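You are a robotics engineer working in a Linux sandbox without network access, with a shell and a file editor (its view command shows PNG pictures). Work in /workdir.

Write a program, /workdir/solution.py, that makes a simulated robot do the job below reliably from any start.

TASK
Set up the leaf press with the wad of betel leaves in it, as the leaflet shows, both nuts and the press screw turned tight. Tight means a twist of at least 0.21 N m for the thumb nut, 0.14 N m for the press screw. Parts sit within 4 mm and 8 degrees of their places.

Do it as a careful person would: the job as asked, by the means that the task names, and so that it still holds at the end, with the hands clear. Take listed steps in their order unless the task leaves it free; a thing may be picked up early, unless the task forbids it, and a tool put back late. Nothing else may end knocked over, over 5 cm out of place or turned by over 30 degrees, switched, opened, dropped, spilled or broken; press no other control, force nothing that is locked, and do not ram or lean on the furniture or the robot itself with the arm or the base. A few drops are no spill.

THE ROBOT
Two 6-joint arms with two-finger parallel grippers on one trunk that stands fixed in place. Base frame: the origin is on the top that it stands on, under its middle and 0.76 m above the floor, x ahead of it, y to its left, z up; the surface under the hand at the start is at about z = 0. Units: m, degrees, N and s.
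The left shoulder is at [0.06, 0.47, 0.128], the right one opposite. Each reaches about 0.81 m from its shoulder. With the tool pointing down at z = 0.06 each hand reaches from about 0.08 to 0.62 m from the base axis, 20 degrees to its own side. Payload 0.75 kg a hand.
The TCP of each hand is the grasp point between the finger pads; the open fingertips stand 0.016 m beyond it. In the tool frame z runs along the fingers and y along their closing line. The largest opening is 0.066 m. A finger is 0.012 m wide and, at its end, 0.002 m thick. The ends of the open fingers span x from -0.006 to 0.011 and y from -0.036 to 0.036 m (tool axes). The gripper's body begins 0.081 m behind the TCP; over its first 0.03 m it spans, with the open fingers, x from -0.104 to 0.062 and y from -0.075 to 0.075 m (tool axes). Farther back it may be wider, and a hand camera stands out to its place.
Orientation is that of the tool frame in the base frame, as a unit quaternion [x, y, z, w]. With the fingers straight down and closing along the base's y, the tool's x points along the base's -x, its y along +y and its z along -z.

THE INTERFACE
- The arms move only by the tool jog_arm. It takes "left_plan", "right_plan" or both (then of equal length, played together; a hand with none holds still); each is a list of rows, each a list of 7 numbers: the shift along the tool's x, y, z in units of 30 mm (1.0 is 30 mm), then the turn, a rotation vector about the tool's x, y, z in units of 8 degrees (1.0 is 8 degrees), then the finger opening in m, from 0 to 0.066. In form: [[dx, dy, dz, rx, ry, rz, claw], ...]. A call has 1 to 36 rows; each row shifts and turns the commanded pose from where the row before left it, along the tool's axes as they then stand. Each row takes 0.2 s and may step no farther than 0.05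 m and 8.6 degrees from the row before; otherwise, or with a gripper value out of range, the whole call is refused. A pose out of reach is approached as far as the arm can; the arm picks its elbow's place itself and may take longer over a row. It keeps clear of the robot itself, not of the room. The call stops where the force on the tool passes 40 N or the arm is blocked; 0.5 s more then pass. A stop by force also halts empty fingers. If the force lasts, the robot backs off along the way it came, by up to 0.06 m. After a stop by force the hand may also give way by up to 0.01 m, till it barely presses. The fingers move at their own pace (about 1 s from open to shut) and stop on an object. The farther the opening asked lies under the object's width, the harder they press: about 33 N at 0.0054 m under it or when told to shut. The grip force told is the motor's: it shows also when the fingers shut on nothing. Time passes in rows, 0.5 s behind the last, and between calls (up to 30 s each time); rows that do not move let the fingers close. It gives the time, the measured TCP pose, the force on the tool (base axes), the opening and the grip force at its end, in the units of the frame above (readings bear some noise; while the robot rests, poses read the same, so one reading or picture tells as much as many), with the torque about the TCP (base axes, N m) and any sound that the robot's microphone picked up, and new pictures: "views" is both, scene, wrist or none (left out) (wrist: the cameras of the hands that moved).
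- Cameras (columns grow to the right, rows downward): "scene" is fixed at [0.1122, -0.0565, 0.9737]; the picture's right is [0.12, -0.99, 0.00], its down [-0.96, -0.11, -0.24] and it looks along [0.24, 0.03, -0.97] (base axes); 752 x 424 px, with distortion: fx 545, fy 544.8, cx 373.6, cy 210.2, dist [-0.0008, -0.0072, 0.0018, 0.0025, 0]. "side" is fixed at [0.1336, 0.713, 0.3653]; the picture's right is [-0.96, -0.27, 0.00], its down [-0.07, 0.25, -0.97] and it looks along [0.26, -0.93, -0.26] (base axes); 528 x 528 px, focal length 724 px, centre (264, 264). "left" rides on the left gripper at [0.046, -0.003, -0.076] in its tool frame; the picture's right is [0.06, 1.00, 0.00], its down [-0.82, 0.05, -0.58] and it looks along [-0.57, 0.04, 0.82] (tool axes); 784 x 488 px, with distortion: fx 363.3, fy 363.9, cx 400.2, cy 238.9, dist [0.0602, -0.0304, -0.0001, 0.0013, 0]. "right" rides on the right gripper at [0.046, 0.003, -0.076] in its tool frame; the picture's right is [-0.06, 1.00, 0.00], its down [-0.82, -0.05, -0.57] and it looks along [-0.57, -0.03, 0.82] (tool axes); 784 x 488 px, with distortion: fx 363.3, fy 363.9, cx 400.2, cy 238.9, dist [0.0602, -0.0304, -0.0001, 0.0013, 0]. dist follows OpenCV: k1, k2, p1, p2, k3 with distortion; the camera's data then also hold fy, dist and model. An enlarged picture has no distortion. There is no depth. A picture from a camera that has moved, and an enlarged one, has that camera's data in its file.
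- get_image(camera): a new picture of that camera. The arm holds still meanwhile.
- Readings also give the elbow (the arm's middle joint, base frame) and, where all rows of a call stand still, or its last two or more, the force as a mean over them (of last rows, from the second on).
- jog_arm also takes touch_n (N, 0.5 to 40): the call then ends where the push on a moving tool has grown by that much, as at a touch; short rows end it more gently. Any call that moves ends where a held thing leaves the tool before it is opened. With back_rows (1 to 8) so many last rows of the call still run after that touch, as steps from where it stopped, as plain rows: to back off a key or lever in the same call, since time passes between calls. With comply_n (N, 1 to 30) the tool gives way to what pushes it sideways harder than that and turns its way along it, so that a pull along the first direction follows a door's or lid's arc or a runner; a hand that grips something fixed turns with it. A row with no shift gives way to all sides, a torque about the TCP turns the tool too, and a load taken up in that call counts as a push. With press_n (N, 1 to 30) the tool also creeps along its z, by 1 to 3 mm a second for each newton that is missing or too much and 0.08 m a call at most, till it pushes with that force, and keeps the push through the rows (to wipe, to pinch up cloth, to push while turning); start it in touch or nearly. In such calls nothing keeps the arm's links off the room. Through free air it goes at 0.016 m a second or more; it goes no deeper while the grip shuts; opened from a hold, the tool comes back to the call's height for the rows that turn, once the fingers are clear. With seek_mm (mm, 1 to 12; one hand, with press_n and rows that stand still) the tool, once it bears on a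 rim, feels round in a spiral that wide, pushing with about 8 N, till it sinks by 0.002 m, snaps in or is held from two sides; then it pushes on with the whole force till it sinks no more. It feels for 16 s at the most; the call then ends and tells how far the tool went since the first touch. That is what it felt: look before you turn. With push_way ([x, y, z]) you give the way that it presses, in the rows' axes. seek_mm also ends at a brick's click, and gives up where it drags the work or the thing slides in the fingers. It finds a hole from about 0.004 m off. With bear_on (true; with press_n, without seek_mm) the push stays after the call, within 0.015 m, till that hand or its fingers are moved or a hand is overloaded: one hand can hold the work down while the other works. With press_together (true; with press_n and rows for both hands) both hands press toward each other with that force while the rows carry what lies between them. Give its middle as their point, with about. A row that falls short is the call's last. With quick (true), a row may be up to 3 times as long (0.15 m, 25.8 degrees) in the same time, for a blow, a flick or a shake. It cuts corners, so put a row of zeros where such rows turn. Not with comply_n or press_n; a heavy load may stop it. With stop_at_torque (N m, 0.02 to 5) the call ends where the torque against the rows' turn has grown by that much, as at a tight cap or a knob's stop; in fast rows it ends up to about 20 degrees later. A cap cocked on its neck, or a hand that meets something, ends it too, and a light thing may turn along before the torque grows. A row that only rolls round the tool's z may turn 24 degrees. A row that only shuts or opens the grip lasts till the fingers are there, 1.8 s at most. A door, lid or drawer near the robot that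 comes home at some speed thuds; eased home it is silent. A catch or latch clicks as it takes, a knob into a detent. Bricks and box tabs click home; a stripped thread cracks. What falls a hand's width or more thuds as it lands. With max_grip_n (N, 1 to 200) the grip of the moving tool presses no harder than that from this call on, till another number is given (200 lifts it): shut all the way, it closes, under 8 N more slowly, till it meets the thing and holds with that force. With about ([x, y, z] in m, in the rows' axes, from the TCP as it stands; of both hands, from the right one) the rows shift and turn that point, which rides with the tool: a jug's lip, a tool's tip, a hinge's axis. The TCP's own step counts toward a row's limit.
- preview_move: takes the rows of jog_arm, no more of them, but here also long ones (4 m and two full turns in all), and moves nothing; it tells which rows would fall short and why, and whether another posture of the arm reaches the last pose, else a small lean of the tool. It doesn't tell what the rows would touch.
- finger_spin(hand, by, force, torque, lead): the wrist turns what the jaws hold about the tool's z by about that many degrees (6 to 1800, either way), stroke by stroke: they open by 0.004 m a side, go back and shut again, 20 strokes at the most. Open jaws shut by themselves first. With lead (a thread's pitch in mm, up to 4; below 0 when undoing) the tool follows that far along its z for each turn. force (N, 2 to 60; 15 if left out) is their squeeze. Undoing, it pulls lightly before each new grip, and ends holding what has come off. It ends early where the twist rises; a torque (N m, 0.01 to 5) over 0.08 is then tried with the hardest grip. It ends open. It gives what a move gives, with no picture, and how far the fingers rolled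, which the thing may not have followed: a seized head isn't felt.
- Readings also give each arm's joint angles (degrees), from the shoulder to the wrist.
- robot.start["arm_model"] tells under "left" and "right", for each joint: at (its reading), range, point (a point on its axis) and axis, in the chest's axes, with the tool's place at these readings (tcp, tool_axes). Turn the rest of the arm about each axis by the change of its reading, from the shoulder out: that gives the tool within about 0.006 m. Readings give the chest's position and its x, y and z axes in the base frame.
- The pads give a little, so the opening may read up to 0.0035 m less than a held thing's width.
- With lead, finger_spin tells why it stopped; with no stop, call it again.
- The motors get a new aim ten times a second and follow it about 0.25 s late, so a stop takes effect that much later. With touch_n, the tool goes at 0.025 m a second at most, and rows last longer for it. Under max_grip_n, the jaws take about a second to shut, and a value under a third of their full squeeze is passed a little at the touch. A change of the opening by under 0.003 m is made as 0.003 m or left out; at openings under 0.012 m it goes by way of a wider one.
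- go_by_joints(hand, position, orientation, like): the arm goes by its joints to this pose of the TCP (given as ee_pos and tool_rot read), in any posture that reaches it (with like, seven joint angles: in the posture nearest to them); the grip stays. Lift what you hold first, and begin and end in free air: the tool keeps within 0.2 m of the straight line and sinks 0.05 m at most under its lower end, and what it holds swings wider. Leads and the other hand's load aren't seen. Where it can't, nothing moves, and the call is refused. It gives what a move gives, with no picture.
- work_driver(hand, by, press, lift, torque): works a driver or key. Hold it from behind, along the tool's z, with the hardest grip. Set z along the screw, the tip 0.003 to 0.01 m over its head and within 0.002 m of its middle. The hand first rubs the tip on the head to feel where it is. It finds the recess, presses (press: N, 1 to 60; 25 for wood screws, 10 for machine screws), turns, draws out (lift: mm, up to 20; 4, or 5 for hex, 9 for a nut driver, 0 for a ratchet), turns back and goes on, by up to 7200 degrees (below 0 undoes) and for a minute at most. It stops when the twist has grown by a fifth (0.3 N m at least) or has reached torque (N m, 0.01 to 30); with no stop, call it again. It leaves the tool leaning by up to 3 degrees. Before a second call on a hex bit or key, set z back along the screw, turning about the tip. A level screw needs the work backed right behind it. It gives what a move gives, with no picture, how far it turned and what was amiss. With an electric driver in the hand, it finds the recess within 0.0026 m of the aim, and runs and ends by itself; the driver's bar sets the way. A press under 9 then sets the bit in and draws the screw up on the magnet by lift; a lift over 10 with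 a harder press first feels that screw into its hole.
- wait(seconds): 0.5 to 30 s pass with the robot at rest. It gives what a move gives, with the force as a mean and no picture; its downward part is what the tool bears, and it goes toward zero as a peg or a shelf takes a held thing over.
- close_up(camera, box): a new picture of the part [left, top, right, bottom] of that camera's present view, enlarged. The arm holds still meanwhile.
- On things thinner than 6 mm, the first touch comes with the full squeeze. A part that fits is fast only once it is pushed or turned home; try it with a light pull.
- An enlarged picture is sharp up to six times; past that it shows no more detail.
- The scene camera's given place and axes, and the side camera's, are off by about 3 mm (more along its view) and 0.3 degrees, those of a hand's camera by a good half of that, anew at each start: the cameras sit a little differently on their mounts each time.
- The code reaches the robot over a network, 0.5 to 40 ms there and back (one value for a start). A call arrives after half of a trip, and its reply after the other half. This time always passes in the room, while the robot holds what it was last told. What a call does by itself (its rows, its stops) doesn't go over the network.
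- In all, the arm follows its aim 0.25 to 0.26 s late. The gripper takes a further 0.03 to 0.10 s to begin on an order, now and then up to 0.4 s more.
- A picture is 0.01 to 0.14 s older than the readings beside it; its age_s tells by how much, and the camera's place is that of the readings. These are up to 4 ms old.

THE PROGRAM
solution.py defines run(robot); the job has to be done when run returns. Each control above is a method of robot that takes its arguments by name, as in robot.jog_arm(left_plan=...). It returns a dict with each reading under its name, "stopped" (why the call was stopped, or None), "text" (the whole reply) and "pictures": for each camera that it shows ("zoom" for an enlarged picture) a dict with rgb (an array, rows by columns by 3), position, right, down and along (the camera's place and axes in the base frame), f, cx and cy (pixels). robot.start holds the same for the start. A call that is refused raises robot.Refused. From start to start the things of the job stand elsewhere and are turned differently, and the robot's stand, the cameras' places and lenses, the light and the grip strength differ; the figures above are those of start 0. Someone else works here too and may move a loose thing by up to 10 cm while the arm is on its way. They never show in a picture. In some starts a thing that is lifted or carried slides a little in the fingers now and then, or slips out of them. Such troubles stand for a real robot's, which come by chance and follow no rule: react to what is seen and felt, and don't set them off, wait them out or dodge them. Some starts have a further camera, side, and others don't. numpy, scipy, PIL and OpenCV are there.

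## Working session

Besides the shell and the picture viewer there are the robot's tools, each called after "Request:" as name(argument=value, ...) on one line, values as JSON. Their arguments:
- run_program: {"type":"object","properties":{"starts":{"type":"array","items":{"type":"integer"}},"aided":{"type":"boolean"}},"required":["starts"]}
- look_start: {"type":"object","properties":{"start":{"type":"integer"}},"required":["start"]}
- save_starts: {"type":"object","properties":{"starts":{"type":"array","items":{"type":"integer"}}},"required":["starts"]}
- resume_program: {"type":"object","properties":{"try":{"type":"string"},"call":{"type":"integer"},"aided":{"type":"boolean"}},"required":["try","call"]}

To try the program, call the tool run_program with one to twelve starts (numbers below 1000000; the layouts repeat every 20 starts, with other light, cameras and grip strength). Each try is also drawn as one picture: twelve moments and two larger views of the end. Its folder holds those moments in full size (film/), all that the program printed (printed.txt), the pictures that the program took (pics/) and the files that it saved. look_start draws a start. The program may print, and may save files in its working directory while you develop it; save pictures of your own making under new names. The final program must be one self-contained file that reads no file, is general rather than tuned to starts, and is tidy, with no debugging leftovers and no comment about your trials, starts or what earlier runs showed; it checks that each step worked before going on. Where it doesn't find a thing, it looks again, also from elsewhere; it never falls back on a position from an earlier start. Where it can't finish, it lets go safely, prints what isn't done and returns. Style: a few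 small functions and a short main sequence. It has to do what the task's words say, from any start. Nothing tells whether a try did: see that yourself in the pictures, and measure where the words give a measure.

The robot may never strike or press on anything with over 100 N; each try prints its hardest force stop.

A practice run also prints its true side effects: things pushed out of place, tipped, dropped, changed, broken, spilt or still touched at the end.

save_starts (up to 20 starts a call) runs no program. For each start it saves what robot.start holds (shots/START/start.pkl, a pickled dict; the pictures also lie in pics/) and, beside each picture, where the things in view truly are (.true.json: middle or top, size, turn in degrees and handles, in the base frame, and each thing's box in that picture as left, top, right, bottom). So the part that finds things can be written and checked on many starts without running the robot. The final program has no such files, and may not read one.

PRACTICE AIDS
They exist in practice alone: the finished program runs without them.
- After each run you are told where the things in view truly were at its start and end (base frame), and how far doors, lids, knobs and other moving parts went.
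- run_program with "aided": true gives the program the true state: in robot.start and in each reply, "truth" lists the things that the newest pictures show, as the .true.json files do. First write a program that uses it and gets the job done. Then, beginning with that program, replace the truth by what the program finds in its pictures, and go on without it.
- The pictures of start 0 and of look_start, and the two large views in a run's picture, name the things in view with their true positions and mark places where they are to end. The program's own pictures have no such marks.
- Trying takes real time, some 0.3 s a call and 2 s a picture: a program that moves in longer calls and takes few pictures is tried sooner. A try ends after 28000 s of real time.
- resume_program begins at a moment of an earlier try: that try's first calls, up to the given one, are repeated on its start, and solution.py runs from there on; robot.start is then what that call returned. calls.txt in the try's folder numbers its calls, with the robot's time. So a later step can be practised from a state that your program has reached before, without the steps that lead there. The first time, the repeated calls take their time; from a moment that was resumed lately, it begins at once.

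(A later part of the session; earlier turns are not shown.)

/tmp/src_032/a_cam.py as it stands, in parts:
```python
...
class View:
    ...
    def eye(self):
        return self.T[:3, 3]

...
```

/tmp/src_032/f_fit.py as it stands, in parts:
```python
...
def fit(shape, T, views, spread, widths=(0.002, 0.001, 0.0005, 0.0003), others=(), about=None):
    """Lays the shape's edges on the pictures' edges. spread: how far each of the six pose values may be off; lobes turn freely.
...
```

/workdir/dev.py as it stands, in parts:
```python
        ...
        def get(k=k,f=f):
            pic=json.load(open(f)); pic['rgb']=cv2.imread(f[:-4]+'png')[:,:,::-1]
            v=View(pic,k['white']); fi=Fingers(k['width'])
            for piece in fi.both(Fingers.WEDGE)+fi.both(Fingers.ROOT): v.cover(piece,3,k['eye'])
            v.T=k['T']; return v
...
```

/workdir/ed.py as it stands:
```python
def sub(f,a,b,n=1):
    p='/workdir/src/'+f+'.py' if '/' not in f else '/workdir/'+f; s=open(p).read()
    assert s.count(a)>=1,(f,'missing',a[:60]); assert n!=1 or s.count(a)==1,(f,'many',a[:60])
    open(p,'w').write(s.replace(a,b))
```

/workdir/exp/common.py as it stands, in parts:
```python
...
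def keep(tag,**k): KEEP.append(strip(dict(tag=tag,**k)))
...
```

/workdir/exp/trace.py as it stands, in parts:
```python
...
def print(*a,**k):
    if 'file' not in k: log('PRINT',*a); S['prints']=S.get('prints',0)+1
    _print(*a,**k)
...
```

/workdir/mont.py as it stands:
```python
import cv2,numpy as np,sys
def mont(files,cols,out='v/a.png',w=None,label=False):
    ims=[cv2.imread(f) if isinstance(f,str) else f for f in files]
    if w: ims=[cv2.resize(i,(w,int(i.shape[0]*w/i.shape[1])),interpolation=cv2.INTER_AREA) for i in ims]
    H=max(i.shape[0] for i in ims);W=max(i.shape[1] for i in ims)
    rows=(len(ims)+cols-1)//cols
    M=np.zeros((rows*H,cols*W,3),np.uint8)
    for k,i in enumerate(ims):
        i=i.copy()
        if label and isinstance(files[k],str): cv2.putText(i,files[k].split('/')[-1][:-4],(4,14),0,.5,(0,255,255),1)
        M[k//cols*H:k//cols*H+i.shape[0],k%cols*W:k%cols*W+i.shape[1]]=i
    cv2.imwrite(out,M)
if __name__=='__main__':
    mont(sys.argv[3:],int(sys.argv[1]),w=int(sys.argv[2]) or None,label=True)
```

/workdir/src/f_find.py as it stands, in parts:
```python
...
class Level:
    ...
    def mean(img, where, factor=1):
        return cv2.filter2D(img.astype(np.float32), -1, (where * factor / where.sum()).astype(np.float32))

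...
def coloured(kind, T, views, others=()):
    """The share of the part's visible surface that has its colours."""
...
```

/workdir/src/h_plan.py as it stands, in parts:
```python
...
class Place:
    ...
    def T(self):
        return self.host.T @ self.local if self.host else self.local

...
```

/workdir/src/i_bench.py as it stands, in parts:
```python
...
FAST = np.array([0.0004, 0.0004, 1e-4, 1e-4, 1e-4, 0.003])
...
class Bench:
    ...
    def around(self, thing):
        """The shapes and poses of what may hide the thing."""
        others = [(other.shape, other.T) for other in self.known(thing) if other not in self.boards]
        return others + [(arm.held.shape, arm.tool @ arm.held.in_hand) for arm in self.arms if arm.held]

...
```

```bash
cd /workdir && cat src/j_job.py; cat exp/trace.py
```

```text
STROKE = np.radians(142)
WRIST_FRICTION = 0.14
ON_THREAD = np.array([0.002, 0.002, 0.001, 0.01, 0.01, 0.01])
PROBES = 0.0012 * np.array([(0, 0, 0), (0, 1, 0), (0, -1, 0), (1, 0, 0), (-1, 0, 0)])


def approach(bench, arm, part, grasp, lift=0.03):
    """Brings the open hand up to the part and makes sure that it is still there. Gives the tool's pose for the grasp."""
    bench.use(arm)
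    spin, was = best_spin(arm, grasp, bench.room(part), part, lift=lift)[1], part.middle
    tool, arm.claw = spun(part.T, spin) @ grasp.T, grasp.opening
    arm.travel(arm.toward(tool, backed(tool, 0.035)), bench.room())
    view, others = arm.look(bench.cloth), bench.around(part)
    T, score, _ = best_fit(part.kind, [part.T], [view], others)
    if score < 0.55 * FOUND[part.kind] or np.linalg.norm(np.cross(apply(T, part.shape.middle) - was, unit(was - view.eye))) > 0.005:
        raise Trouble(f"the {part.kind} isn't where it was")
    part.T = refit(part.kind, part.T, part.views + [view], LOOSE, (0.0008, 0.0004, 0.0003), others)[0]
    return spun(part.T, spin) @ grasp.T


def clasp(arm, part, grasp, tool, force=None):
    """Feels its way to this tool pose and shuts the fingers on the part."""
    if arm.ease(tool, way=tool[:3, 2], within=0.0013) > 0.003:
        raise Trouble(f"the fingers don't get round the {part.kind}")
    arm.relax()
    arm.fingers(0, force or GRIPS[part.kind][0])
    if abs(arm.width - grasp.width) > 0.006:
        raise Trouble(f"the fingers missed the {part.kind}")


def pick(bench, part):
    room = bench.room(part)
    part.askew = part.kind == "wad" and np.ptp(room.ground(part.points)) > 0.003
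    arm, grasp, _ = route(bench.arms, room, part)
    tool = approach(bench, arm, part, grasp)
    clasp(arm, part, grasp, tool)
    arm.held, part.in_hand, part.T = part, inv(pose(tool[:3, :3], arm.tool[:3, 3])) @ part.T, None
    bench.check_hand(carried=False)
    arm.go(lifted(arm.tool, 0.05))


def watch(bench, place):
    """Fits the held part and its place in one picture. Trouble where it has slid so far that its way has to be planned anew."""
    part = bench.busy.held
    before, view = part.in_hand, bench.check_hand()
    slide = np.linalg.norm(part.in_hand - before, axis=0)
    if slide[2] > 0.1 or slide[3] > 0.005 or (part.askew and place is part.seat):
        raise Trouble(f"the {part.kind} has slid in the fingers")
    if place.host:
        bench.sight(place, view)


def down(arm, T, height, **how):
    """Feels its way with the held part to this height over the pose T, and gives the height that it has got to."""
    return arm.ease(lifted(T, height) @ inv(arm.held.in_hand), point=arm.held.in_hand[:3, 3], **how) + height


def sink(arm, place, T, steer=0.8):
    """Lets the held part down into its place. False where it stays on the rim."""
    fall, entry = place.fall(held_grasp(arm)), place.rim - 0.004
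    if entry > max(fall, 0.003) and down(arm, T, entry, steer=steer) > entry + 0.0025:
        return False
    bears = place.snug or not place.host
    return down(arm, T, fall or (-0.004 if bears else -0.0015), steer=steer / 4 if bears and not fall else steer) < max(fall + 0.0025, 0.55 * place.rim)


def lower(bench, arm, place):
    """Brings the held part over the place, lines it up by the hand's pictures and lowers it till it bears.
    After each miss it aims a little to another side."""
    bench.use(arm)
    part = arm.held
    spin = best_spin(arm, held_grasp(arm), bench.room(), part, place)[1]
    target = lambda: spun(place.T @ pose(p=PROBES[place.misses % len(PROBES)]), spin)
    arm.travel(arm.toward(*(lifted(target(), place.rim + height) @ inv(part.in_hand) for height in (0, 0.028))), bench.room())
    watch(bench, place)
    down(arm, target(), place.rim + 0.012)
    watch(bench, place)
    down(arm, target(), place.rim + 0.003, within=0.001 if place.host else 0.003)
    went_in = sink(arm, place, target()) or not place.host
    if not went_in and part.kind == "crossbar":
        arm.seek()
        went_in = sink(arm, place, target(), steer=0)
    if went_in and place.snug:
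        bench.check_hand()
        went_in = gap(arm.tool @ part.in_hand, place.T)[2] < 0.55 * place.rim and (arm.tool @ part.in_hand)[2, 2] > np.cos(0.15)
    if not went_in:
        place.misses += 1
        raise Trouble(f"the {part.kind} doesn't go in")


def put(bench, arm, place):
    """Sets the held part down at the place. The fingers part by a hair first, so that it stays upright."""
    part = arm.held
    lower(bench, arm, place)
    arm.relax()
    arm.held, part.T = None, place.T
    for wider in (0.0035, 0.0065):
        arm.fingers(arm.width + wider)
    arm.go(backed(arm.tool, 0.035))


def wrench(arm, twist):
    """Turns on in small steps till the wrist bears well over this twist. False if the fingers slip or the part turns on."""
    start = arm.tool
    for _ in range(14):
        arm.roll(np.radians(2), rest=2)
        if arm.twist > 1.25 * twist + WRIST_FRICTION:
            return True
        if np.linalg.norm(gap(arm.tool, start)[:3]) > 0.003:
            break
    return False


def turning_hold(bench, part):
    """The arm and the grasp from above that suit best to turn the part."""
    room = bench.room(part)
    holds = [(arm, grasp) for grasp in grasps(part.kind) if grasp.lean < 10 for arm in bench.arms]
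    efforts = [best_spin(arm, grasp, room, part, lift=0)[0] + grasp.cost + 0.1 * grasp.lean for arm, grasp in holds]
    if min(efforts) == np.inf:
        raise Trouble(f"no hand can turn the {part.kind}")
    return holds[np.argmin(efforts)]


def tighten(bench, part):
    """Runs a nut or the screw down its thread with the wrist's axis on its own, stroke by stroke.
    Where it meets resistance, takes it deep between the pads with the hardest grip, and pulls it tight."""
    (arm, grasp), (_, pitch, twist) = turning_hold(bench, part), THREADS[part.kind]
    axis, start = approach(bench, arm, part, grasp, lift=0) @ pose(p=(PADS, 0, 0)), part.middle

    def grip(angle, offset, force=None):
        arm.roll(angle - arm.q[5], rest=1)
        part.T = best_fit(part.kind, [part.T], [arm.look(bench.cloth)], bench.around(part), ON_THREAD)[0]
        tool = spun(pose(axis[:3, :3], axis[:3, 3] + part.middle - start), angle - arm.true.solve(axis)[5])
        clasp(arm, part, grasp, tool @ pose(p=offset), force)

    def release():
        arm.relax()
        arm.fingers(grasp.opening)

    for _ in range(14):
        grip(-STROKE, (-0.0005, 0, 0))
        stopped = arm.roll(2 * STROKE, pace=8, may_stop=True, stop_at_torque=0.1)
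        part.T = lifted(part.T, -pitch * (arm.q[5] + STROKE) / (2 * np.pi))
        release()
        if stopped:
            grip(arm.q[5] - np.radians(15), (-PADS, 0, 0.002), 200)
            tight = wrench(arm, twist)
            release()
            if tight:
                return arm.go(backed(arm.tool, 0.035))
    raise Trouble(f"the {part.kind} doesn't come tight")


def sits(bench, part):
    """Looks whether the part is where it belongs in the end: the wad anywhere in the basket, a nut or the screw well down its thread."""
    travel = THREADS.get(part.kind, [0])[0]
    home = lambda: lifted(part.seat.T, -travel)
    views = [bench.busy.look(bench.cloth)] + bench.look_round(apply(home(), 2 * part.shape.middle), 0.2, 1)
    if not bench.confirm(bench.frame, views):
        raise Moved("the frame has moved")
    tries = [lifted(home(), height) for height in np.arange(0, travel + 0.001, 0.003)]
    T, score, _ = best_fit(part.kind, tries, views, bench.around(part), ON_THREAD if travel else LOOSE)
    off, slack = gap(T, home())[:3], (0.015, 0.015) if part.kind == "wad" else (0.006, max(0.004, 0.6 * travel))
    part.seated = score > 0.55 * FOUND[part.kind] and np.all([np.linalg.norm(off[:2]), abs(off[2])] < np.array(slack)) and T[2, 2] > np.cos(0.14)
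    part.T = nudge(home(), np.r_[off[:2], 0, 0, 0, 0]) if part.seated else part.T
    return part.seated


def move(bench, part):
    """One move of the part toward its seat."""
    if not any(arm.held for arm in bench.arms):
        bench.find(part)
        off = part.middle - apply(part.seat.T, part.shape.middle)
        there = np.linalg.norm(off[:2]) < 0.006 and part.T[2, 2] > 0.95 and -0.025 < off[2] < 0.012
        if there and part.kind in THREADS:
            tighten(bench, part)
            if not sits(bench, part):
                raise Trouble(f"the {part.kind} is tight before it is down")
        elif part.kind == "wad" and np.linalg.norm(off) < 0.016:
            part.seated = True
        if part.seated or (there and sits(bench, part)):
            return
        pick(bench, part)
    arm, _, place = route(bench.arms, bench.room(), part)
    put(bench, arm, place)
    if place is part.seat and part.kind not in THREADS:
        sits(bench, part)


def back_off(bench):
    """Gets the busy hand clear of whatever it is at, with empty fingers opened."""
    arm = bench.busy
    if arm:
        arm.relax()
        if not arm.held:
            arm.fingers(max(arm.claw, arm.width + 0.01))
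        if arm.tool[2, 3] < 0.23:
            arm.go(lifted(arm.tool, 0.05) if arm.held else backed(arm.tool, 0.05))


def mount(bench, part):
    """Brings the part to its seat, and tries again where a move doesn't work."""
    troubles, last = [], None
    for _ in range(20):
        try:
            if last:
                back_off(bench)
            if isinstance(last, Moved):
                bench.survey()
            last = None
            move(bench, part)
        except Trouble as trouble:
            last = trouble
            troubles.append(str(trouble))
            if troubles.count(str(trouble)) == len(PROBES):
                raise
            print(f"Trying again: {trouble}.")
        if part.seated:
            return
    raise Trouble(f"the {part.kind} can't be brought to its seat")


def withdraw(bench):
    """Sets down what is held and parks the hands."""
    back_off(bench)
    for arm in bench.arms:
        if arm.held:
            room, grasp = bench.room(), held_grasp(arm)
            put(bench, arm, min(stands(room, arm.held.kind), key=lambda place: best_spin(arm, grasp, room, arm.held, place)[0]))
    bench.use(None)


def steps(bench):
    """The parts in the leaflet's order, each with its seat. A nut's and the screw's is the start of the thread."""
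    crossbar, basket, beaker, piston, wad, screw, nut, other_nut = bench.parts
    beaker.seat = Place(pose(p=(0, 0, 0.016)), bench.frame, rim=0.0065)
    basket.seat = Place(pose(p=(0, 0, 0.0385)), bench.frame, rim=0.03)
    wad.seat = Place(pose(p=(0, 0, 0.002)), basket, rim=0.047, floor=0.049)
    piston.seat = Place(pose(p=(0, 0, 0.0197)), basket, rim=0.029)
    crossbar.seat = Place(pose(p=(0, 0, 0.117)), bench.frame, rim=0.026, snug=True)
    nut.seat = Place(pose(p=(-0.062, 0, 0.134)), bench.frame, rim=0.009, snug=True)
    other_nut.seat = Place(pose(p=(0.062, 0, 0.134)), bench.frame, rim=0.009, snug=True)
    screw.seat = Place(pose(), crossbar, rim=0.014, snug=True)
    return [beaker, basket, wad, piston, crossbar, nut, other_nut, screw]


def run(robot):
    bench = Bench(robot)
    parts = steps(bench)
    try:
        bench.begin()
        for part in parts:
            mount(bench, part)
    except Trouble as trouble:
        print(f"Stopped: {trouble}. Not done: " + ", ".join(part.kind for part in parts if not part.seated))
    for _ in range(3):
        try:
            return withdraw(bench)
        except Trouble as trouble:
            print(f"The hands aren't parked yet: {trouble}.")
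import pickle,time,sys,os,traceback
LOG=open('log.txt','w'); KEEP=[]; S=dict(calls=0,truth=[],bench=None,part=None,ease=None,t0=time.process_time())
np.set_printoptions(suppress=True,precision=1,linewidth=200,floatmode='fixed',sign=' ')
NAMES={'leaf press frame':'frame','juice beaker':'beaker','strainer basket':'basket','betel leaf wad':'wad','piston':'piston','crossbar':'crossbar','thumb nut':'nut','press screw':'screw','strainer board':'blue board','crossbar board':'teal board'}
def log(*a): print(f"{S['calls']:3d}",*a,file=LOG,flush=True)
def v3(v): return '['+' '.join(f'{x:.1f}' for x in v)+']'
def fmt(T): return 'None' if T is None else f"{v3(T[:3,3]*1000)} t{np.degrees(np.arccos(np.clip(T[2,2],-1,1))):.0f} y{np.degrees(np.arctan2(T[1,0],T[0,0])):.0f}"
def fg(d): return v3(d[:3]*1000)+v3(np.degrees(d[3:]))
def truths(*only): return '; '.join(f"{NAMES[t['name']]} {[round(v*1000) for v in t['centre']]} y{t['yaw']:.0f} t{t.get('tilt',0):.0f}" for t in S['truth'] if NAMES.get(t['name']) in only)
class Proxy:
    def __init__(s,r): s.r=r; s.start=r.start; s.Refused=r.Refused
    def __getattr__(s,name):
        def call(**k):
            if S['calls']>S.get('cap',1100) or S.get('prints',0)>S.get('pcap',6): raise SystemError('dev cap')
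            r=getattr(s.r,name)(**k); S['calls']+=1; S['clock']=r.get('clock',S.get('clock',0))
            if r.get('truth') and r.get('pictures'): S['truth']=r['truth']
            extra={a:b for a,b in r.items() if b and a not in('text','pictures','truth','clock') and not a.startswith(('left_','right_','chest')) and 'joints allow' not in a and not a.startswith(('stopped in','stops so far'))}
            if name=='finger_spin' and not S.get('spun'): S['spun']=1; log(r['text'][-700:])
            if extra: log('   !',name,{a:b for a,b in k.items() if 'plan' not in a},extra)
            return r
        return call
def wrap(owner,name,after=None,before=None):
    f=owner[name] if isinstance(owner,dict) else getattr(owner,name)
    def g(*a,**k):
        caller=sys._getframe(1).f_code.co_name
        if caller=='<genexpr>': caller=sys._getframe(2).f_code.co_name
        m=before(*a,**k) if before else None
        r=f(*a,**k)
        if after: after(r,m,caller,*a,**k)
        return r
    if isinstance(owner,dict): owner[name]=g
    else: setattr(owner,name,g)
G=globals()
def after_look(v,b,c,arm,cloth):
    B=S['bench']; log('  look',arm.side[0],c,'learnt' if S.get('learnt') else 'NOT learnt',fg(gap(arm.tool,b)),'|',truths(S['part'].kind if S['part'] else '',*(['frame'] if c in('sits','grip') and S['part'].kind in THREADS else [])))
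    KEEP.append(dict(call=S['calls'],side=arm.side,T=v.T,white=v.white,eye=arm.eye,width=arm.width,things=[(t.kind,t.T) for t in B.known()],held=arm.held and (arm.held.kind,arm.held.in_hand),truth=S['truth']))
wrap(Arm,'look',after_look,lambda arm,c:arm.tool)
wrap(Arm,'learn',lambda r,*a:S.update(learnt=r))
FITS=[]
def after_fit(r,m,c,kind,tries,views,*a,**k):
    if c in('search','inspect'): FITS.append((r[1],fmt(r[0]))); return
    if c=='confirm' and (r[1]>.25 and np.linalg.norm(gap(r[0],tries[0])[:3])<.001 or r[2]<.3): return
    if c=='slid' and len(tries)<8 and np.linalg.norm(gap(r[0],tries[0])[:3])<.0015 and r[1]>.3: return
    log('   fit',c,kind,f'{r[1]:.2f}/{r[2]:.2f}',fg(gap(r[0],tries[0])),len(tries))
def fits():
    best=sorted(FITS,reverse=True); FITS.clear(); return ' '.join(f'{s:.2f}' for s,_ in best[:4])+(' best '+best[0][1] if best else '')
wrap(Bench,'search',lambda r,m,c,B,t,*a,**k:(log('   search',c,t.kind,fits(),f'-> {len(r)}'),FITS.extend(m)),lambda *a,**k:(FITS[:],FITS.clear())[0])
wrap(G,'best_fit',after_fit)
MOUTH=[]
wrap(G,'fit',lambda r,m,c,sh,T,*a,**k:isinstance(sh,Detail) and MOUTH.append(r[1:]))
wrap(Bench,'sight',lambda r,m,c,B,pl,v:(log('   sight',fg(gap(pl.T,m)),'mouth %.2f/%.2f'%max(MOUTH) if MOUTH else ''),MOUTH.clear()),lambda B,pl,v:pl.T)
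def lean(T): return f"lean {np.degrees(np.arctan2(-T[0,2]*0+np.hypot(T[0,2],T[1,2]),-T[2,2])):.0f} h{apply(T,UP*TIPS)[2]*1000:.0f}"
wrap(G,'route',lambda r,m,c,arms,room,th:log(' route',th.kind,r[0].side,lean(r[1].T),'SEAT' if r[2] is th.seat else 'stand '+fmt(r[2].T),f'{time.process_time()-m:.1f}s'),lambda *a:time.process_time())
def ease_before(arm,goal,way=-UP,point=(0,0,.02),**k): S['ease']=(goal,point,way,[]); return S['calls']
def ease_after(r,m,c,arm,goal,way=-UP,point=(0,0,.02),**k):
    steps=S['ease'][3]; S['ease']=None
    log('  ease',f'left {r*1000:.1f}',fg(gap(goal@pose(p=point),arm.tool@pose(p=point))),' '.join(steps))
wrap(Arm,'ease',ease_after,ease_before)
def play_after(r,m,c,arm,rows,**k):
    if S['ease']:
        goal,point,way,steps=S['ease']; d=gap(goal@pose(p=point),arm.tool@pose(p=point))[:3]; l=d@way
        steps.append(f'{l*1000:.1f}/{np.linalg.norm(d-l*way)*1000:.1f}/{arm.force[2]:.0f}')
wrap(Arm,'play',play_after)
wrap(Arm,'travel',lambda r,m,c,arm,goal,room:log('  travel',arm.side[0],c,v3(goal[:3,3]*1000),f'tilt {np.degrees(np.arccos(min(1,-goal[2,2]))):.0f} miss',fg(gap(goal,arm.tool))))
wrap(Arm,'fingers',lambda r,m,c,arm,o,f=None:log('  fingers',c,f'{o*1000:.0f} -> {arm.width*1000:.1f}',arm.reply[arm.side+'_finger_force'],fg(gap(arm.tool,m))),lambda arm,*a:arm.tool)
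wrap(Arm,'seek',lambda r,m,c,arm:log('  seek moved',fg(gap(arm.tool,m))),lambda arm:arm.tool)
wrap(Bench,'inspect',lambda r,m,c,B,p,**k:log(' inspect',p.kind,fits(),'lost:',[q.kind for q in B.parts if q.T is None]))
wrap(Bench,'survey',lambda r,m,c,B:log(' survey',c,truths(*NAMES.values())))
wrap(Arm,'roll',lambda r,m,c,arm,a,**k:log('  roll',c,f'{np.degrees(a):.0f} J6 {np.degrees(arm.q[5]):.1f} twist {arm.twist:.2f} w{arm.width*1000:.1f} F',v3(arm.force),v3((arm.tool-m)[:3,3]*1000),'STOP'*r),lambda arm,*a,**k:arm.tool)
wrap(G,'sits',lambda r,m,c,B,p:log(' sits',p.kind,r))
class Pick(pickle.Pickler):
    def persistent_id(s,o):
        if isinstance(o,Proxy): return 'robot'
        if isinstance(o,type) and G.get(o.__name__) is o and o.__name__!='Rotation': return 'class:'+o.__name__
        if isinstance(o,Shape): return 'shape:'+[k for k,v in SHAPES.items() if v is o][0]
        if isinstance(o,Cloth) and not getattr(s,'all',0): return 'cloth'
        if isinstance(o,View): o.slopes=o.greens=None
def thaw(path,robot,cloth=None):
    class Un(pickle.Unpickler):
        def persistent_load(s,i): return robot if i=='robot' else cloth if i=='cloth' else G[i[6:]] if i.startswith('class') else SHAPES[i[6:]]
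    return Un(open(path,'rb')).load()
def checkpoint(B):
    if not os.path.exists('cloth.pkl'):
        p=Pick(open('cloth.pkl','wb')); p.all=1; p.dump((B.cloth,B.scene))
    C=copy.copy(B); C.scene=C.first=None
    for a in B.arms: a.reply=None
    for t in B.parts:
        if t.seated: t.views=[]
    Pick(open(f"ck{S['calls']}.pkl",'wb')).dump(C)
def mount_before(B,p):
    S['part']=p; checkpoint(B); log('=== MOUNT',p.kind,f"t {S.get('clock',0):.0f}",f"cpu {time.process_time()-S['t0']:.0f}s")
wrap(G,'mount',None,mount_before)
wrap(G,'tighten',None,lambda B,p:(checkpoint(B),log('=== TIGHTEN',p.kind)))
_print=print
def print(*a,**k):
    if 'file' not in k: log('PRINT',*a); S['prints']=S.get('prints',0)+1
    _print(*a,**k)
RESUME=None
_run=run; _init=Bench.__init__; _begin=Bench.begin; _steps=steps
def run(robot):
    robot=Proxy(robot)
    def init(B,r):
        S['bench']=B
        if not RESUME: return _init(B,r)
        cloth,scene=thaw(f'/workdir/runs/{RESUME[0]}/cloth.pkl',r)
        B.__dict__.update(thaw(f'/workdir/runs/{RESUME[0]}/ck{RESUME[1]}.pkl',r,cloth).__dict__); B.scene=scene; B.first=scene[0]; S['calls']=RESUME[1]
        Bench.begin=lambda B:None
        G['steps']=lambda B:[p for p in _steps(B) if not p.seated]
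    Bench.__init__=init
    try: _run(robot)
    except SystemError: log('DEV CAP'); _print('dev cap')
    except Exception:
        log(traceback.format_exc()); raise
    finally: pickle.dump(KEEP,open('keep.pkl','wb')); log('END',f"cpu {time.process_time()-S['t0']:.0f}s mem",__import__('resource').getrusage(0).ru_maxrss//1024)
```

```bash
cd /workdir && cat dev.py t_insp.py t_isum.py t_begin.py; cat build.sh lg rs; ls runs
```

```text
import sys,pickle,json,glob,time,os
for f in sorted(glob.glob('/workdir/src/[a-y]_*.py')): exec(compile(open(f).read(),f,'exec'))
from mont import mont
np.set_printoptions(suppress=True,precision=2,linewidth=200,floatmode='fixed',sign=' ')
def draw(v,items,z=2,crop=False,txt=None):
    im=cv2.resize(v.rgb[:,:,::-1],None,fx=z,fy=z,interpolation=cv2.INTER_CUBIC)
    for sh,T in items:
        P,_=sh.edges(apply(inv(T),v.T[:3,3]),max(.0012,5/z*np.linalg.norm(T[:3,3]-v.T[:3,3])/v.K[0,0]))
        uv=(v.project(apply(T,P))+.5)*z-.5
        for p in np.round(uv).astype(int):
            if 0<=p[0]<im.shape[1]-1 and 0<=p[1]<im.shape[0]-1: im[p[1]:p[1]+2,p[0]:p[0]+2]=(255,0,255)
    if crop:
        c=(uv.min(0)+uv.max(0))/2; h=int((uv.max(0)-uv.min(0)).max()*.58)+4
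        im=cv2.getRectSubPix(im,(2*h,2*h),(float(int(c[0])+.5),float(int(c[1])+.5)))
        im=cv2.resize(im,(crop,crop),interpolation=cv2.INTER_AREA)
    if txt: cv2.putText(im,txt,(3,14),0,.45,(0,255,255),1)
    return im
def Rz(a): return rot([0,0,np.radians(a)])
def load(path):
    def un(o):
        if isinstance(o,(tuple,list)) and len(o)==2 and isinstance(o[0],str) and o[0]=='view':
            v=View.__new__(View); v.slopes=v.greens=None; v.__dict__.update(o[1]); v.white=getattr(v,'white',None) if hasattr(v,'white') else grey_of(v.rgb); return v
        if isinstance(o,(list,tuple)): return [un(x) for x in o]
        if isinstance(o,dict): return {k:un(v) for k,v in o.items()}
        return o
    return un(pickle.load(open(path,'rb')))
def looks(run):
    """(keep entry, View) for each hand look of a traced run"""
    K=pickle.load(open(f'/workdir/runs/{run}/keep.pkl','rb'))
    fs=[f for f in sorted(glob.glob(f'/workdir/runs/{run}/pics/*.json'),key=lambda f:int(os.path.basename(f).split('_')[0])) if f.endswith(('left.json','right.json')) and not os.path.basename(f).startswith('000')]
    fs=fs[-len(K):] if len(fs)>len(K) else fs
    for k,f in zip(K,fs):
        def get(k=k,f=f):
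            pic=json.load(open(f)); pic['rgb']=cv2.imread(f[:-4]+'png')[:,:,::-1]
            v=View(pic,k['white']); fi=Fingers(k['width'])
            for piece in fi.both(Fingers.WEDGE)+fi.both(Fingers.ROOT): v.cover(piece,3,k['eye'])
            v.T=k['T']; return v
        yield k,get
NAMES={'leaf press frame':'frame','juice beaker':'beaker','strainer basket':'basket','betel leaf wad':'wad','piston':'piston','crossbar':'crossbar','thumb nut':'nut','press screw':'screw','strainer board':'blue board','crossbar board':'teal board'}
def pic(f):
    p=json.load(open(f[:-4]+'.json' if f.endswith('.png') else f)); p['rgb']=cv2.imread(f.rsplit('.',1)[0]+'.png')[:,:,::-1]; return p
def surveys(run):
    """list of [whole, zooms...] per survey"""
    fs=sorted(glob.glob(f'/workdir/runs/{run}/pics/*.json'),key=lambda f:int(os.path.basename(f).split('_')[0])); out=[]; white=None
    for f in fs:
        b=os.path.basename(f)
        if b.startswith('000') or 'true' in b: continue
        if b.endswith('scene.json'): out.append([f])
        elif b.endswith('zoom.json'): out[-1].append(f)
    return out
def views_of(fs,white=None):
    w=View(pic(fs[0]),white); return [w]+[View(pic(f),w.white) for f in fs[1:]]
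def fake_bench(views):
    B=Bench.__new__(Bench); B.arms=fake_arms(); B.boards=[Thing("blue board"),Thing("teal board")]; B.frame=Thing('frame')
    B.parts=[Thing(k) for k in ("crossbar","basket","beaker","piston","wad","screw","nut","nut")]; B.scene=views
    for b in B.boards: b.T=find_board(b.kind,views[1:] or views)
    B.cloth=None; B.frame.T=B.search(B.frame,views)[0]; return B
def truth0(start): return json.load(open(f'/workdir/shots/{start%20}/pics/000_scene.true.json'))['things']
def fmt(T): return 'None' if T is None else f"{np.round(T[:3,3]*1000,1)} t{np.degrees(np.arccos(np.clip(T[2,2],-1,1))):.0f}"
def thawed(run,call):
    """the bench of a traced run at a checkpoint"""
    G=globals()
    def thaw(path,cloth=None):
        class Un(pickle.Unpickler):
            def persistent_load(s,i): return None if i=='robot' else cloth if i=='cloth' else G[i[6:]] if i.startswith('class') else SHAPES[i[6:]]
        return Un(open(path,'rb')).load()
    cloth,scene=thaw(f'/workdir/runs/{run}/cloth.pkl'); B=thaw(f'/workdir/runs/{run}/ck{call}.pkl',cloth); B.scene=scene; B.first=scene[0]
    if not hasattr(cloth,'dishes'): B.cloth=Cloth(scene,B.known())
    return B,steps(B)
def near_truth(T,kind,truth):
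    m=apply(T,SHAPES[kind].middle); d=[np.linalg.norm(m-t['centre']) for t in truth if NAMES.get(t['name'])==kind]
    return min(d)*1000 if d else np.nan
def fake_arms():
    class A: held=None
    out=[A(),A()]
    for a,y in zip(out,(.47,-.47)): a.told=Linkage(np.array([.06,y,.128]))
    return out
# replays the recorded inspections with the present code
from dev import *
import dev,re
IMS=[]
for run in sys.argv[1:]:
    run,*only=run.split(":")
    L={k['call']:(k,g) for k,g in looks(run)}; log=open(f'runs/{run}/log.txt').read().split('\n'); seen=[]
    for l in log:
        w=l.split()
        if len(w)>3 and w[1]=='look' and w[3]=='look_at': seen.append(int(w[0]))
        if len(w)>2 and w[1]=='inspect' and len(seen)>=2 and seen[-1]==int(w[0]) and seen[-2]==seen[-1]-2:
            kind=w[2]; (k1,g1),(k2,g2)=L[seen[-2]],L[seen[-1]]
            if os.environ.get('KIND',kind)!=kind: continue
            if only and w[0] not in only: continue
            views=[g1(),g2()]
            B=Bench.__new__(Bench); B.arms=fake_arms(); B.cloth=None; things=[]
            for a,T in k2['things']: t=Thing(a); t.T=T; t.seated=T[2,3]>.015 and np.linalg.norm(T[:2,3]-k2['things'][2][1][:2,3])<.07; things.append(t)
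            B.boards,B.frame,B.parts=things[:2],things[2],things[3:]; B.frame.seated=False
            ax=lambda t:sum(np.linalg.norm(np.cross(t.middle-v.eye,v.T[:3,2])) for v in views)
            c=[t for t in B.parts if t.kind==kind]
            if not c: continue
            part=min(c,key=ax); part.seated=False; T0=part.T
            B.look_round=lambda *a:views; B.confirm=lambda *a:True
            R=[]; lk=B.likely
            def likely(p,fits,least,slack): R.extend(fits); return lk(p,fits,.01,slack)
            B.likely=likely; t0=time.time(); B.inspect(part,1)
            if part.T is None: print(run[-2:],w[0],kind,'none'); continue
            s=[r[1] for r in R if r[0] is part.T][0]; off=B.frame.T[:2,3]-[t for t in k1['truth']+k2['truth']+L[min(L)][0]['truth'] if t['name']=='leaf press frame'][0]['centre'][:2]
            tr=[t for t in k1['truth']+k2['truth'] if NAMES.get(t['name'])==kind]; m=part.middle-np.r_[off,0]
            t=min(tr,key=lambda t:np.linalg.norm(m-t['centre'])) if tr else None; d=np.linalg.norm(m-t['centre'])*1000 if t else 999
            tilt=np.degrees(np.arccos(part.T[2,2])); riv=max([r[1] for r in R if np.linalg.norm(apply(r[0],part.shape.middle)-part.middle)>.006 or r[0][:3,2]@part.T[:3,2]<.8],default=0)
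            near0=min([np.linalg.norm(apply(T0,part.shape.middle)-np.r_[off,0]-t['centre']) for t in tr],default=1)*1000
            print(run[-2:],w[0],kind,'TRUE ' if d<7 and abs(tilt-t.get('tilt',0))<15 else 'FALSE',f"{s:.2f} rival {riv:.2f} d{d:.0f} t{tilt:.0f}/{t.get('tilt',0) if t else -1:.0f} guess off {near0:.0f} {time.time()-t0:.0f}s",flush=True)
            if os.environ.get('SHOW'):
                best=max(R,key=lambda r:r[1]); IMS+=[draw(v,[(part.shape,T)],z=3,crop=300,txt=f"{run[-2:]} {w[0]} {s_:.2f}") for T,s_ in ([(part.T,s)]+([best[:2]] if best[0] is not part.T else [])) for v in views]
if IMS: mont(IMS,6)
import sys,collections
D=collections.defaultdict(list)
for f in sys.argv[1:]:
    for l in open(f):
        w=l.split()
        if len(w)>5:
            D[w[2],w[3]].append(w[4])
            if w[3]=='FALSE' and float(w[-2])<75 or w[3]=='TRUE' and float(w[6])>.9*float(w[4]): print(l.strip())
for k in sorted(D): print(k,' '.join(s[2:] for s in sorted(D[k])))
from dev import *
import dev; L=[]; _bf=best_fit
def bf(*a,**k):
    r=_bf(*a,**k); L.append((r[1]*min(1,r[2]/.6),r[0])); return r
dev.best_fit=bf
for run in sorted(r[5:] for p in sys.argv[1:] for r in glob.glob(f'runs/{p}*')):
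    t0=time.time(); B=Bench.__new__(Bench); B.arms=fake_arms(); B.boards=[Thing("blue board"),Thing("teal board")]; B.frame=Thing('frame'); B.cloth=None
    B.parts=[Thing(k) for k in ("crossbar","basket","beaker","piston","wad","screw","nut","nut")]; B.scene=views_of(surveys(run)[0])
    ok=[B.place(t) for t in(*B.boards,B.frame)]; truth=truth0(int(run.split('start')[1]))
    out=[]
    for p in B.parts:
        L.clear(); p.T=next(iter(B.search(p,B.scene,B.room().between_boards,fallen=False)),None)
        good=[s for s,T in L if near_truth(T,p.kind,truth)<20]; bad=[s for s,T in L if not near_truth(T,p.kind,truth)<45]
        out.append(f"{p.kind[:3]} {'None' if p.T is None else np.round(near_truth(p.T,p.kind,truth))} {max(good,default=0):.2f}/{max(bad,default=0):.2f}")
    print(run,ok,' '.join(out),f'{time.time()-t0:.0f}s')
#!/bin/bash
# usage: build.sh main.py  -> solution.py
cd /workdir; for f in src/[a-y]_*.py "$@"; do cat $f; echo; echo; done > solution.py; python3 -m py_compile solution.py
#!/bin/bash
# usage: lg run from to
grep -v "! jog_arm {[^}]*} {\"[a-z]* joints allow a turn about the tool's z of\": \[[-0-9., ]*\]}$" /workdir/runs/$1/log.txt | awk -v a=${2:-0} -v b=${3:-99999} '$1+0>=a && $1+0<=b' | grep -v "${SKIP:-zzzz}" | sed "s/\"[a-z]* joints allow a turn about the tool's z of\": \[[-0-9., ]*\]//" | cut -c1-${W:-230}
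#!/bin/bash
# usage: rs run call   (build for resume)
cd /workdir; echo "RESUME=('$1',$2)" > /tmp/resume.py; ./build.sh exp/trace.py /tmp/resume.py
002_start3
003_start0
003_start8
004_start0
005_start0
006_start20
006_start21
006_start22
006_start23
006_start24
006_start25
006_start26
006_start27
006_start28
006_start29
007_start23
008_start23
009_start23
010_start3
011_start3
012_start3
013_start23
014_start23
015_start23
016_start23
016_start24
016_start25
017_start25
018_start21
018_start24
018_start25
019_start21
020_start21
021_start21
022_start21
023_start21
023_start23
023_start24
023_start25
023_start27
023_start28
024_start25
025_start20
025_start22
025_start26
025_start33
025_start36
025_start37
026_start20
027_start20
028_start20
029_start20
030_start20
031_start20
032_start49
032_start50
032_start51
032_start52
032_start54
032_start57
```

```bash
cd /workdir && cat > /tmp/e.py <<'EOF'
from ed import sub
sub('f_fit','''    return np.c_[G, np.cross(P - T[:3, 3], G)], offset, strength, sigma, keep.mean(), uv
''','''    return np.c_[G, np.cross(P - T[:3, 3], G)], offset, strength, sigma, keep.mean(), normal


def coverage(hits, normals):
    """The share of the edge points that were found, with edges of all directions counting alike."""
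    def spread(weights):
        M = normals.T @ (normals * weights[:, None])
        return np.linalg.det(M + 0.03 * np.trace(M) * np.eye(2))
    return np.sqrt(spread(hits) / spread(np.ones(len(hits))))
''')
sub('f_fit','''        found, sight = np.concatenate(hits).mean(), max(m[4] for m in marks)
''','''        found = np.average([coverage(hit, m[5]) for hit, m in zip(hits, marks)], weights=[len(hit) for hit in hits])
        sight = max(m[4] for m in marks)
''')
EOF
./py /tmp/e.py; grep -n "edge_marks" *.py exp/*.py | grep -v solution | head
python3 - <<'EOF'
import re
s=open('/workdir/t_insp.py').read()
s=s.replace('''            if os.environ.get('KIND',kind)!=kind: continue''','''            if kind not in os.environ.get('KIND',kind): continue''')
s=s.replace('''{time.time()-t0:.0f}s",flush=True)''','''{time.time()-t0:.0f}s",flush=True)
            if os.environ.get('FEAT'): print('    col %.2f'%coloured(kind,part.T,views,B.around(part)),['%.2f/%.2f'%fit(part.shape,part.T,[v],FAST,(.0004,),B.around(part))[1:] for v in views])''')
open('/workdir/t_insp.py','w').write(s)
EOF
(FEAT=1 KIND=nut,beaker timeout 560 ./py t_insp.py 032_start49 032_start50 032_start51 > /tmp/i1.txt 2>&1 &
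FEAT=1 KIND=nut,beaker timeout 560 ./py t_insp.py 032_start52 032_start54 032_start57 > /tmp/i2.txt 2>&1; wait); paste - - < /tmp/i1.txt | cut -c1-130; paste - - < /tmp/i2.txt | cut -c1-130
```

```text
t_dim3.py:45:            T=it[1]; J,off,st,sig,_,uv=edge_marks(v,sh,T,w,())
49 15 beaker TRUE  0.46 rival 0.16 d1 t1/0 guess off 6 7s	    col 0.80 ['0.50/1.00', '0.57/1.00']
49 238 nut FALSE 0.37 rival 0.34 d45 t101/90 guess off 18 7s	    col 0.80 ['0.42/0.67', '0.00/0.00']
49 250 nut TRUE  0.39 rival 0.44 d2 t89/90 guess off 3 7s	    col 0.90 ['0.43/1.00', '0.41/1.00']
49 254 nut TRUE  0.45 rival 0.34 d4 t89/90 guess off 143 7s	    col 0.86 ['0.46/1.00', '0.00/0.00']
49 258 nut FALSE 0.21 rival 0.19 d113 t94/90 guess off 147 8s	    col 0.80 ['0.20/0.63', '0.30/0.62']
49 262 nut TRUE  0.34 rival 0.26 d2 t90/90 guess off 49 5s	    col 0.86 ['0.39/0.57', '0.36/0.96']
49 266 nut FALSE 0.17 rival 0.19 d255 t35/90 guess off 253 6s	    col 0.80 ['0.20/1.00', '0.17/1.00']
49 270 nut TRUE  0.47 rival 0.23 d3 t90/90 guess off 52 6s	    col 0.87 ['0.64/1.00', '0.38/1.00']
49 274 nut FALSE 0.25 rival 0.23 d176 t82/0 guess off 174 6s	    col 0.80 ['0.30/1.00', '0.27/1.00']
49 282 nut FALSE 0.22 rival 0.23 d127 t109/90 guess off 97 6s	    col 0.80 ['0.14/1.00', '0.38/0.85']
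49 288 nut FALSE 0.16 rival 0.23 d98 t4/0 guess off 63 6s	    col 0.80 ['0.08/0.47', '0.24/1.00']
49 296 nut FALSE 0.21 rival 0.23 d42 t81/90 guess off 54 6s	    col 0.80 ['0.36/1.00', '0.03/0.53']
49 307 nut FALSE 0.20 rival 0.17 d369 t48/90 guess off 325 6s	    col 0.80 ['0.00/0.00', '0.23/1.00']
49 314 nut FALSE 0.21 rival 0.24 d138 t7/90 guess off 100 6s	    col 0.80 ['0.26/1.00', '0.19/0.45']
49 324 nut FALSE 0.21 rival 0.21 d105 t14/90 guess off 84 7s	    col 0.80 ['0.26/1.00', '0.21/1.00']
49 342 nut TRUE  0.40 rival 0.34 d4 t89/90 guess off 7 7s	    col 0.91 ['0.43/1.00', '0.43/1.00']
49 377 nut TRUE  0.42 rival 0.33 d4 t89/90 guess off 3 6s	    col 0.84 ['0.49/1.00', '0.45/1.00']
50 15 beaker TRUE  0.51 rival 0.18 d1 t14/13 guess off 1 7s	    col 0.89 ['0.56/1.00', '0.55/1.00']
51 15 beaker TRUE  0.42 rival 0.15 d2 t2/0 guess off 7 7s	    col 0.87 ['0.49/1.00', '0.45/1.00']
52 15 beaker TRUE  0.35 rival 0.17 d2 t2/0 guess off 9 8s	    col 0.81 ['0.38/1.00', '0.42/1.00']
54 15 beaker TRUE  0.44 rival 0.18 d1 t14/12 guess off 3 10s	    col 0.92 ['0.47/1.00', '0.55/1.00']
54 245 nut TRUE  0.74 rival 0.35 d1 t2/0 guess off 1 7s	    col 0.91 ['0.77/1.00', '0.79/1.00']
54 281 nut TRUE  0.67 rival 0.36 d1 t1/0 guess off 2 5s	    col 0.90 ['0.74/1.00', '0.71/0.99']
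54 396 nut TRUE  0.67 rival 0.28 d1 t14/10 guess off 1 7s	    col 0.89 ['0.79/1.00', '0.66/1.00']
54 496 nut TRUE  0.61 rival 0.24 d1 t0/0 guess off 2 4s	    col 0.92 ['0.72/1.00', '0.58/1.00']
57 15 beaker TRUE  0.44 rival 0.22 d2 t1/0 guess off 9 7s	    col 0.80 ['0.50/1.00', '0.54/1.00']
```

```bash
cd /workdir && SHOW=1 KIND=nut ./py t_insp.py 032_start49:238:250:342:274
```

```text
49 238 nut FALSE 0.37 rival 0.34 d45 t101/90 guess off 18 5s
49 250 nut TRUE  0.39 rival 0.44 d2 t89/90 guess off 3 5s
49 274 nut FALSE 0.25 rival 0.23 d176 t82/0 guess off 174 5s
49 342 nut TRUE  0.40 rival 0.34 d4 t89/90 guess off 7 5s
```

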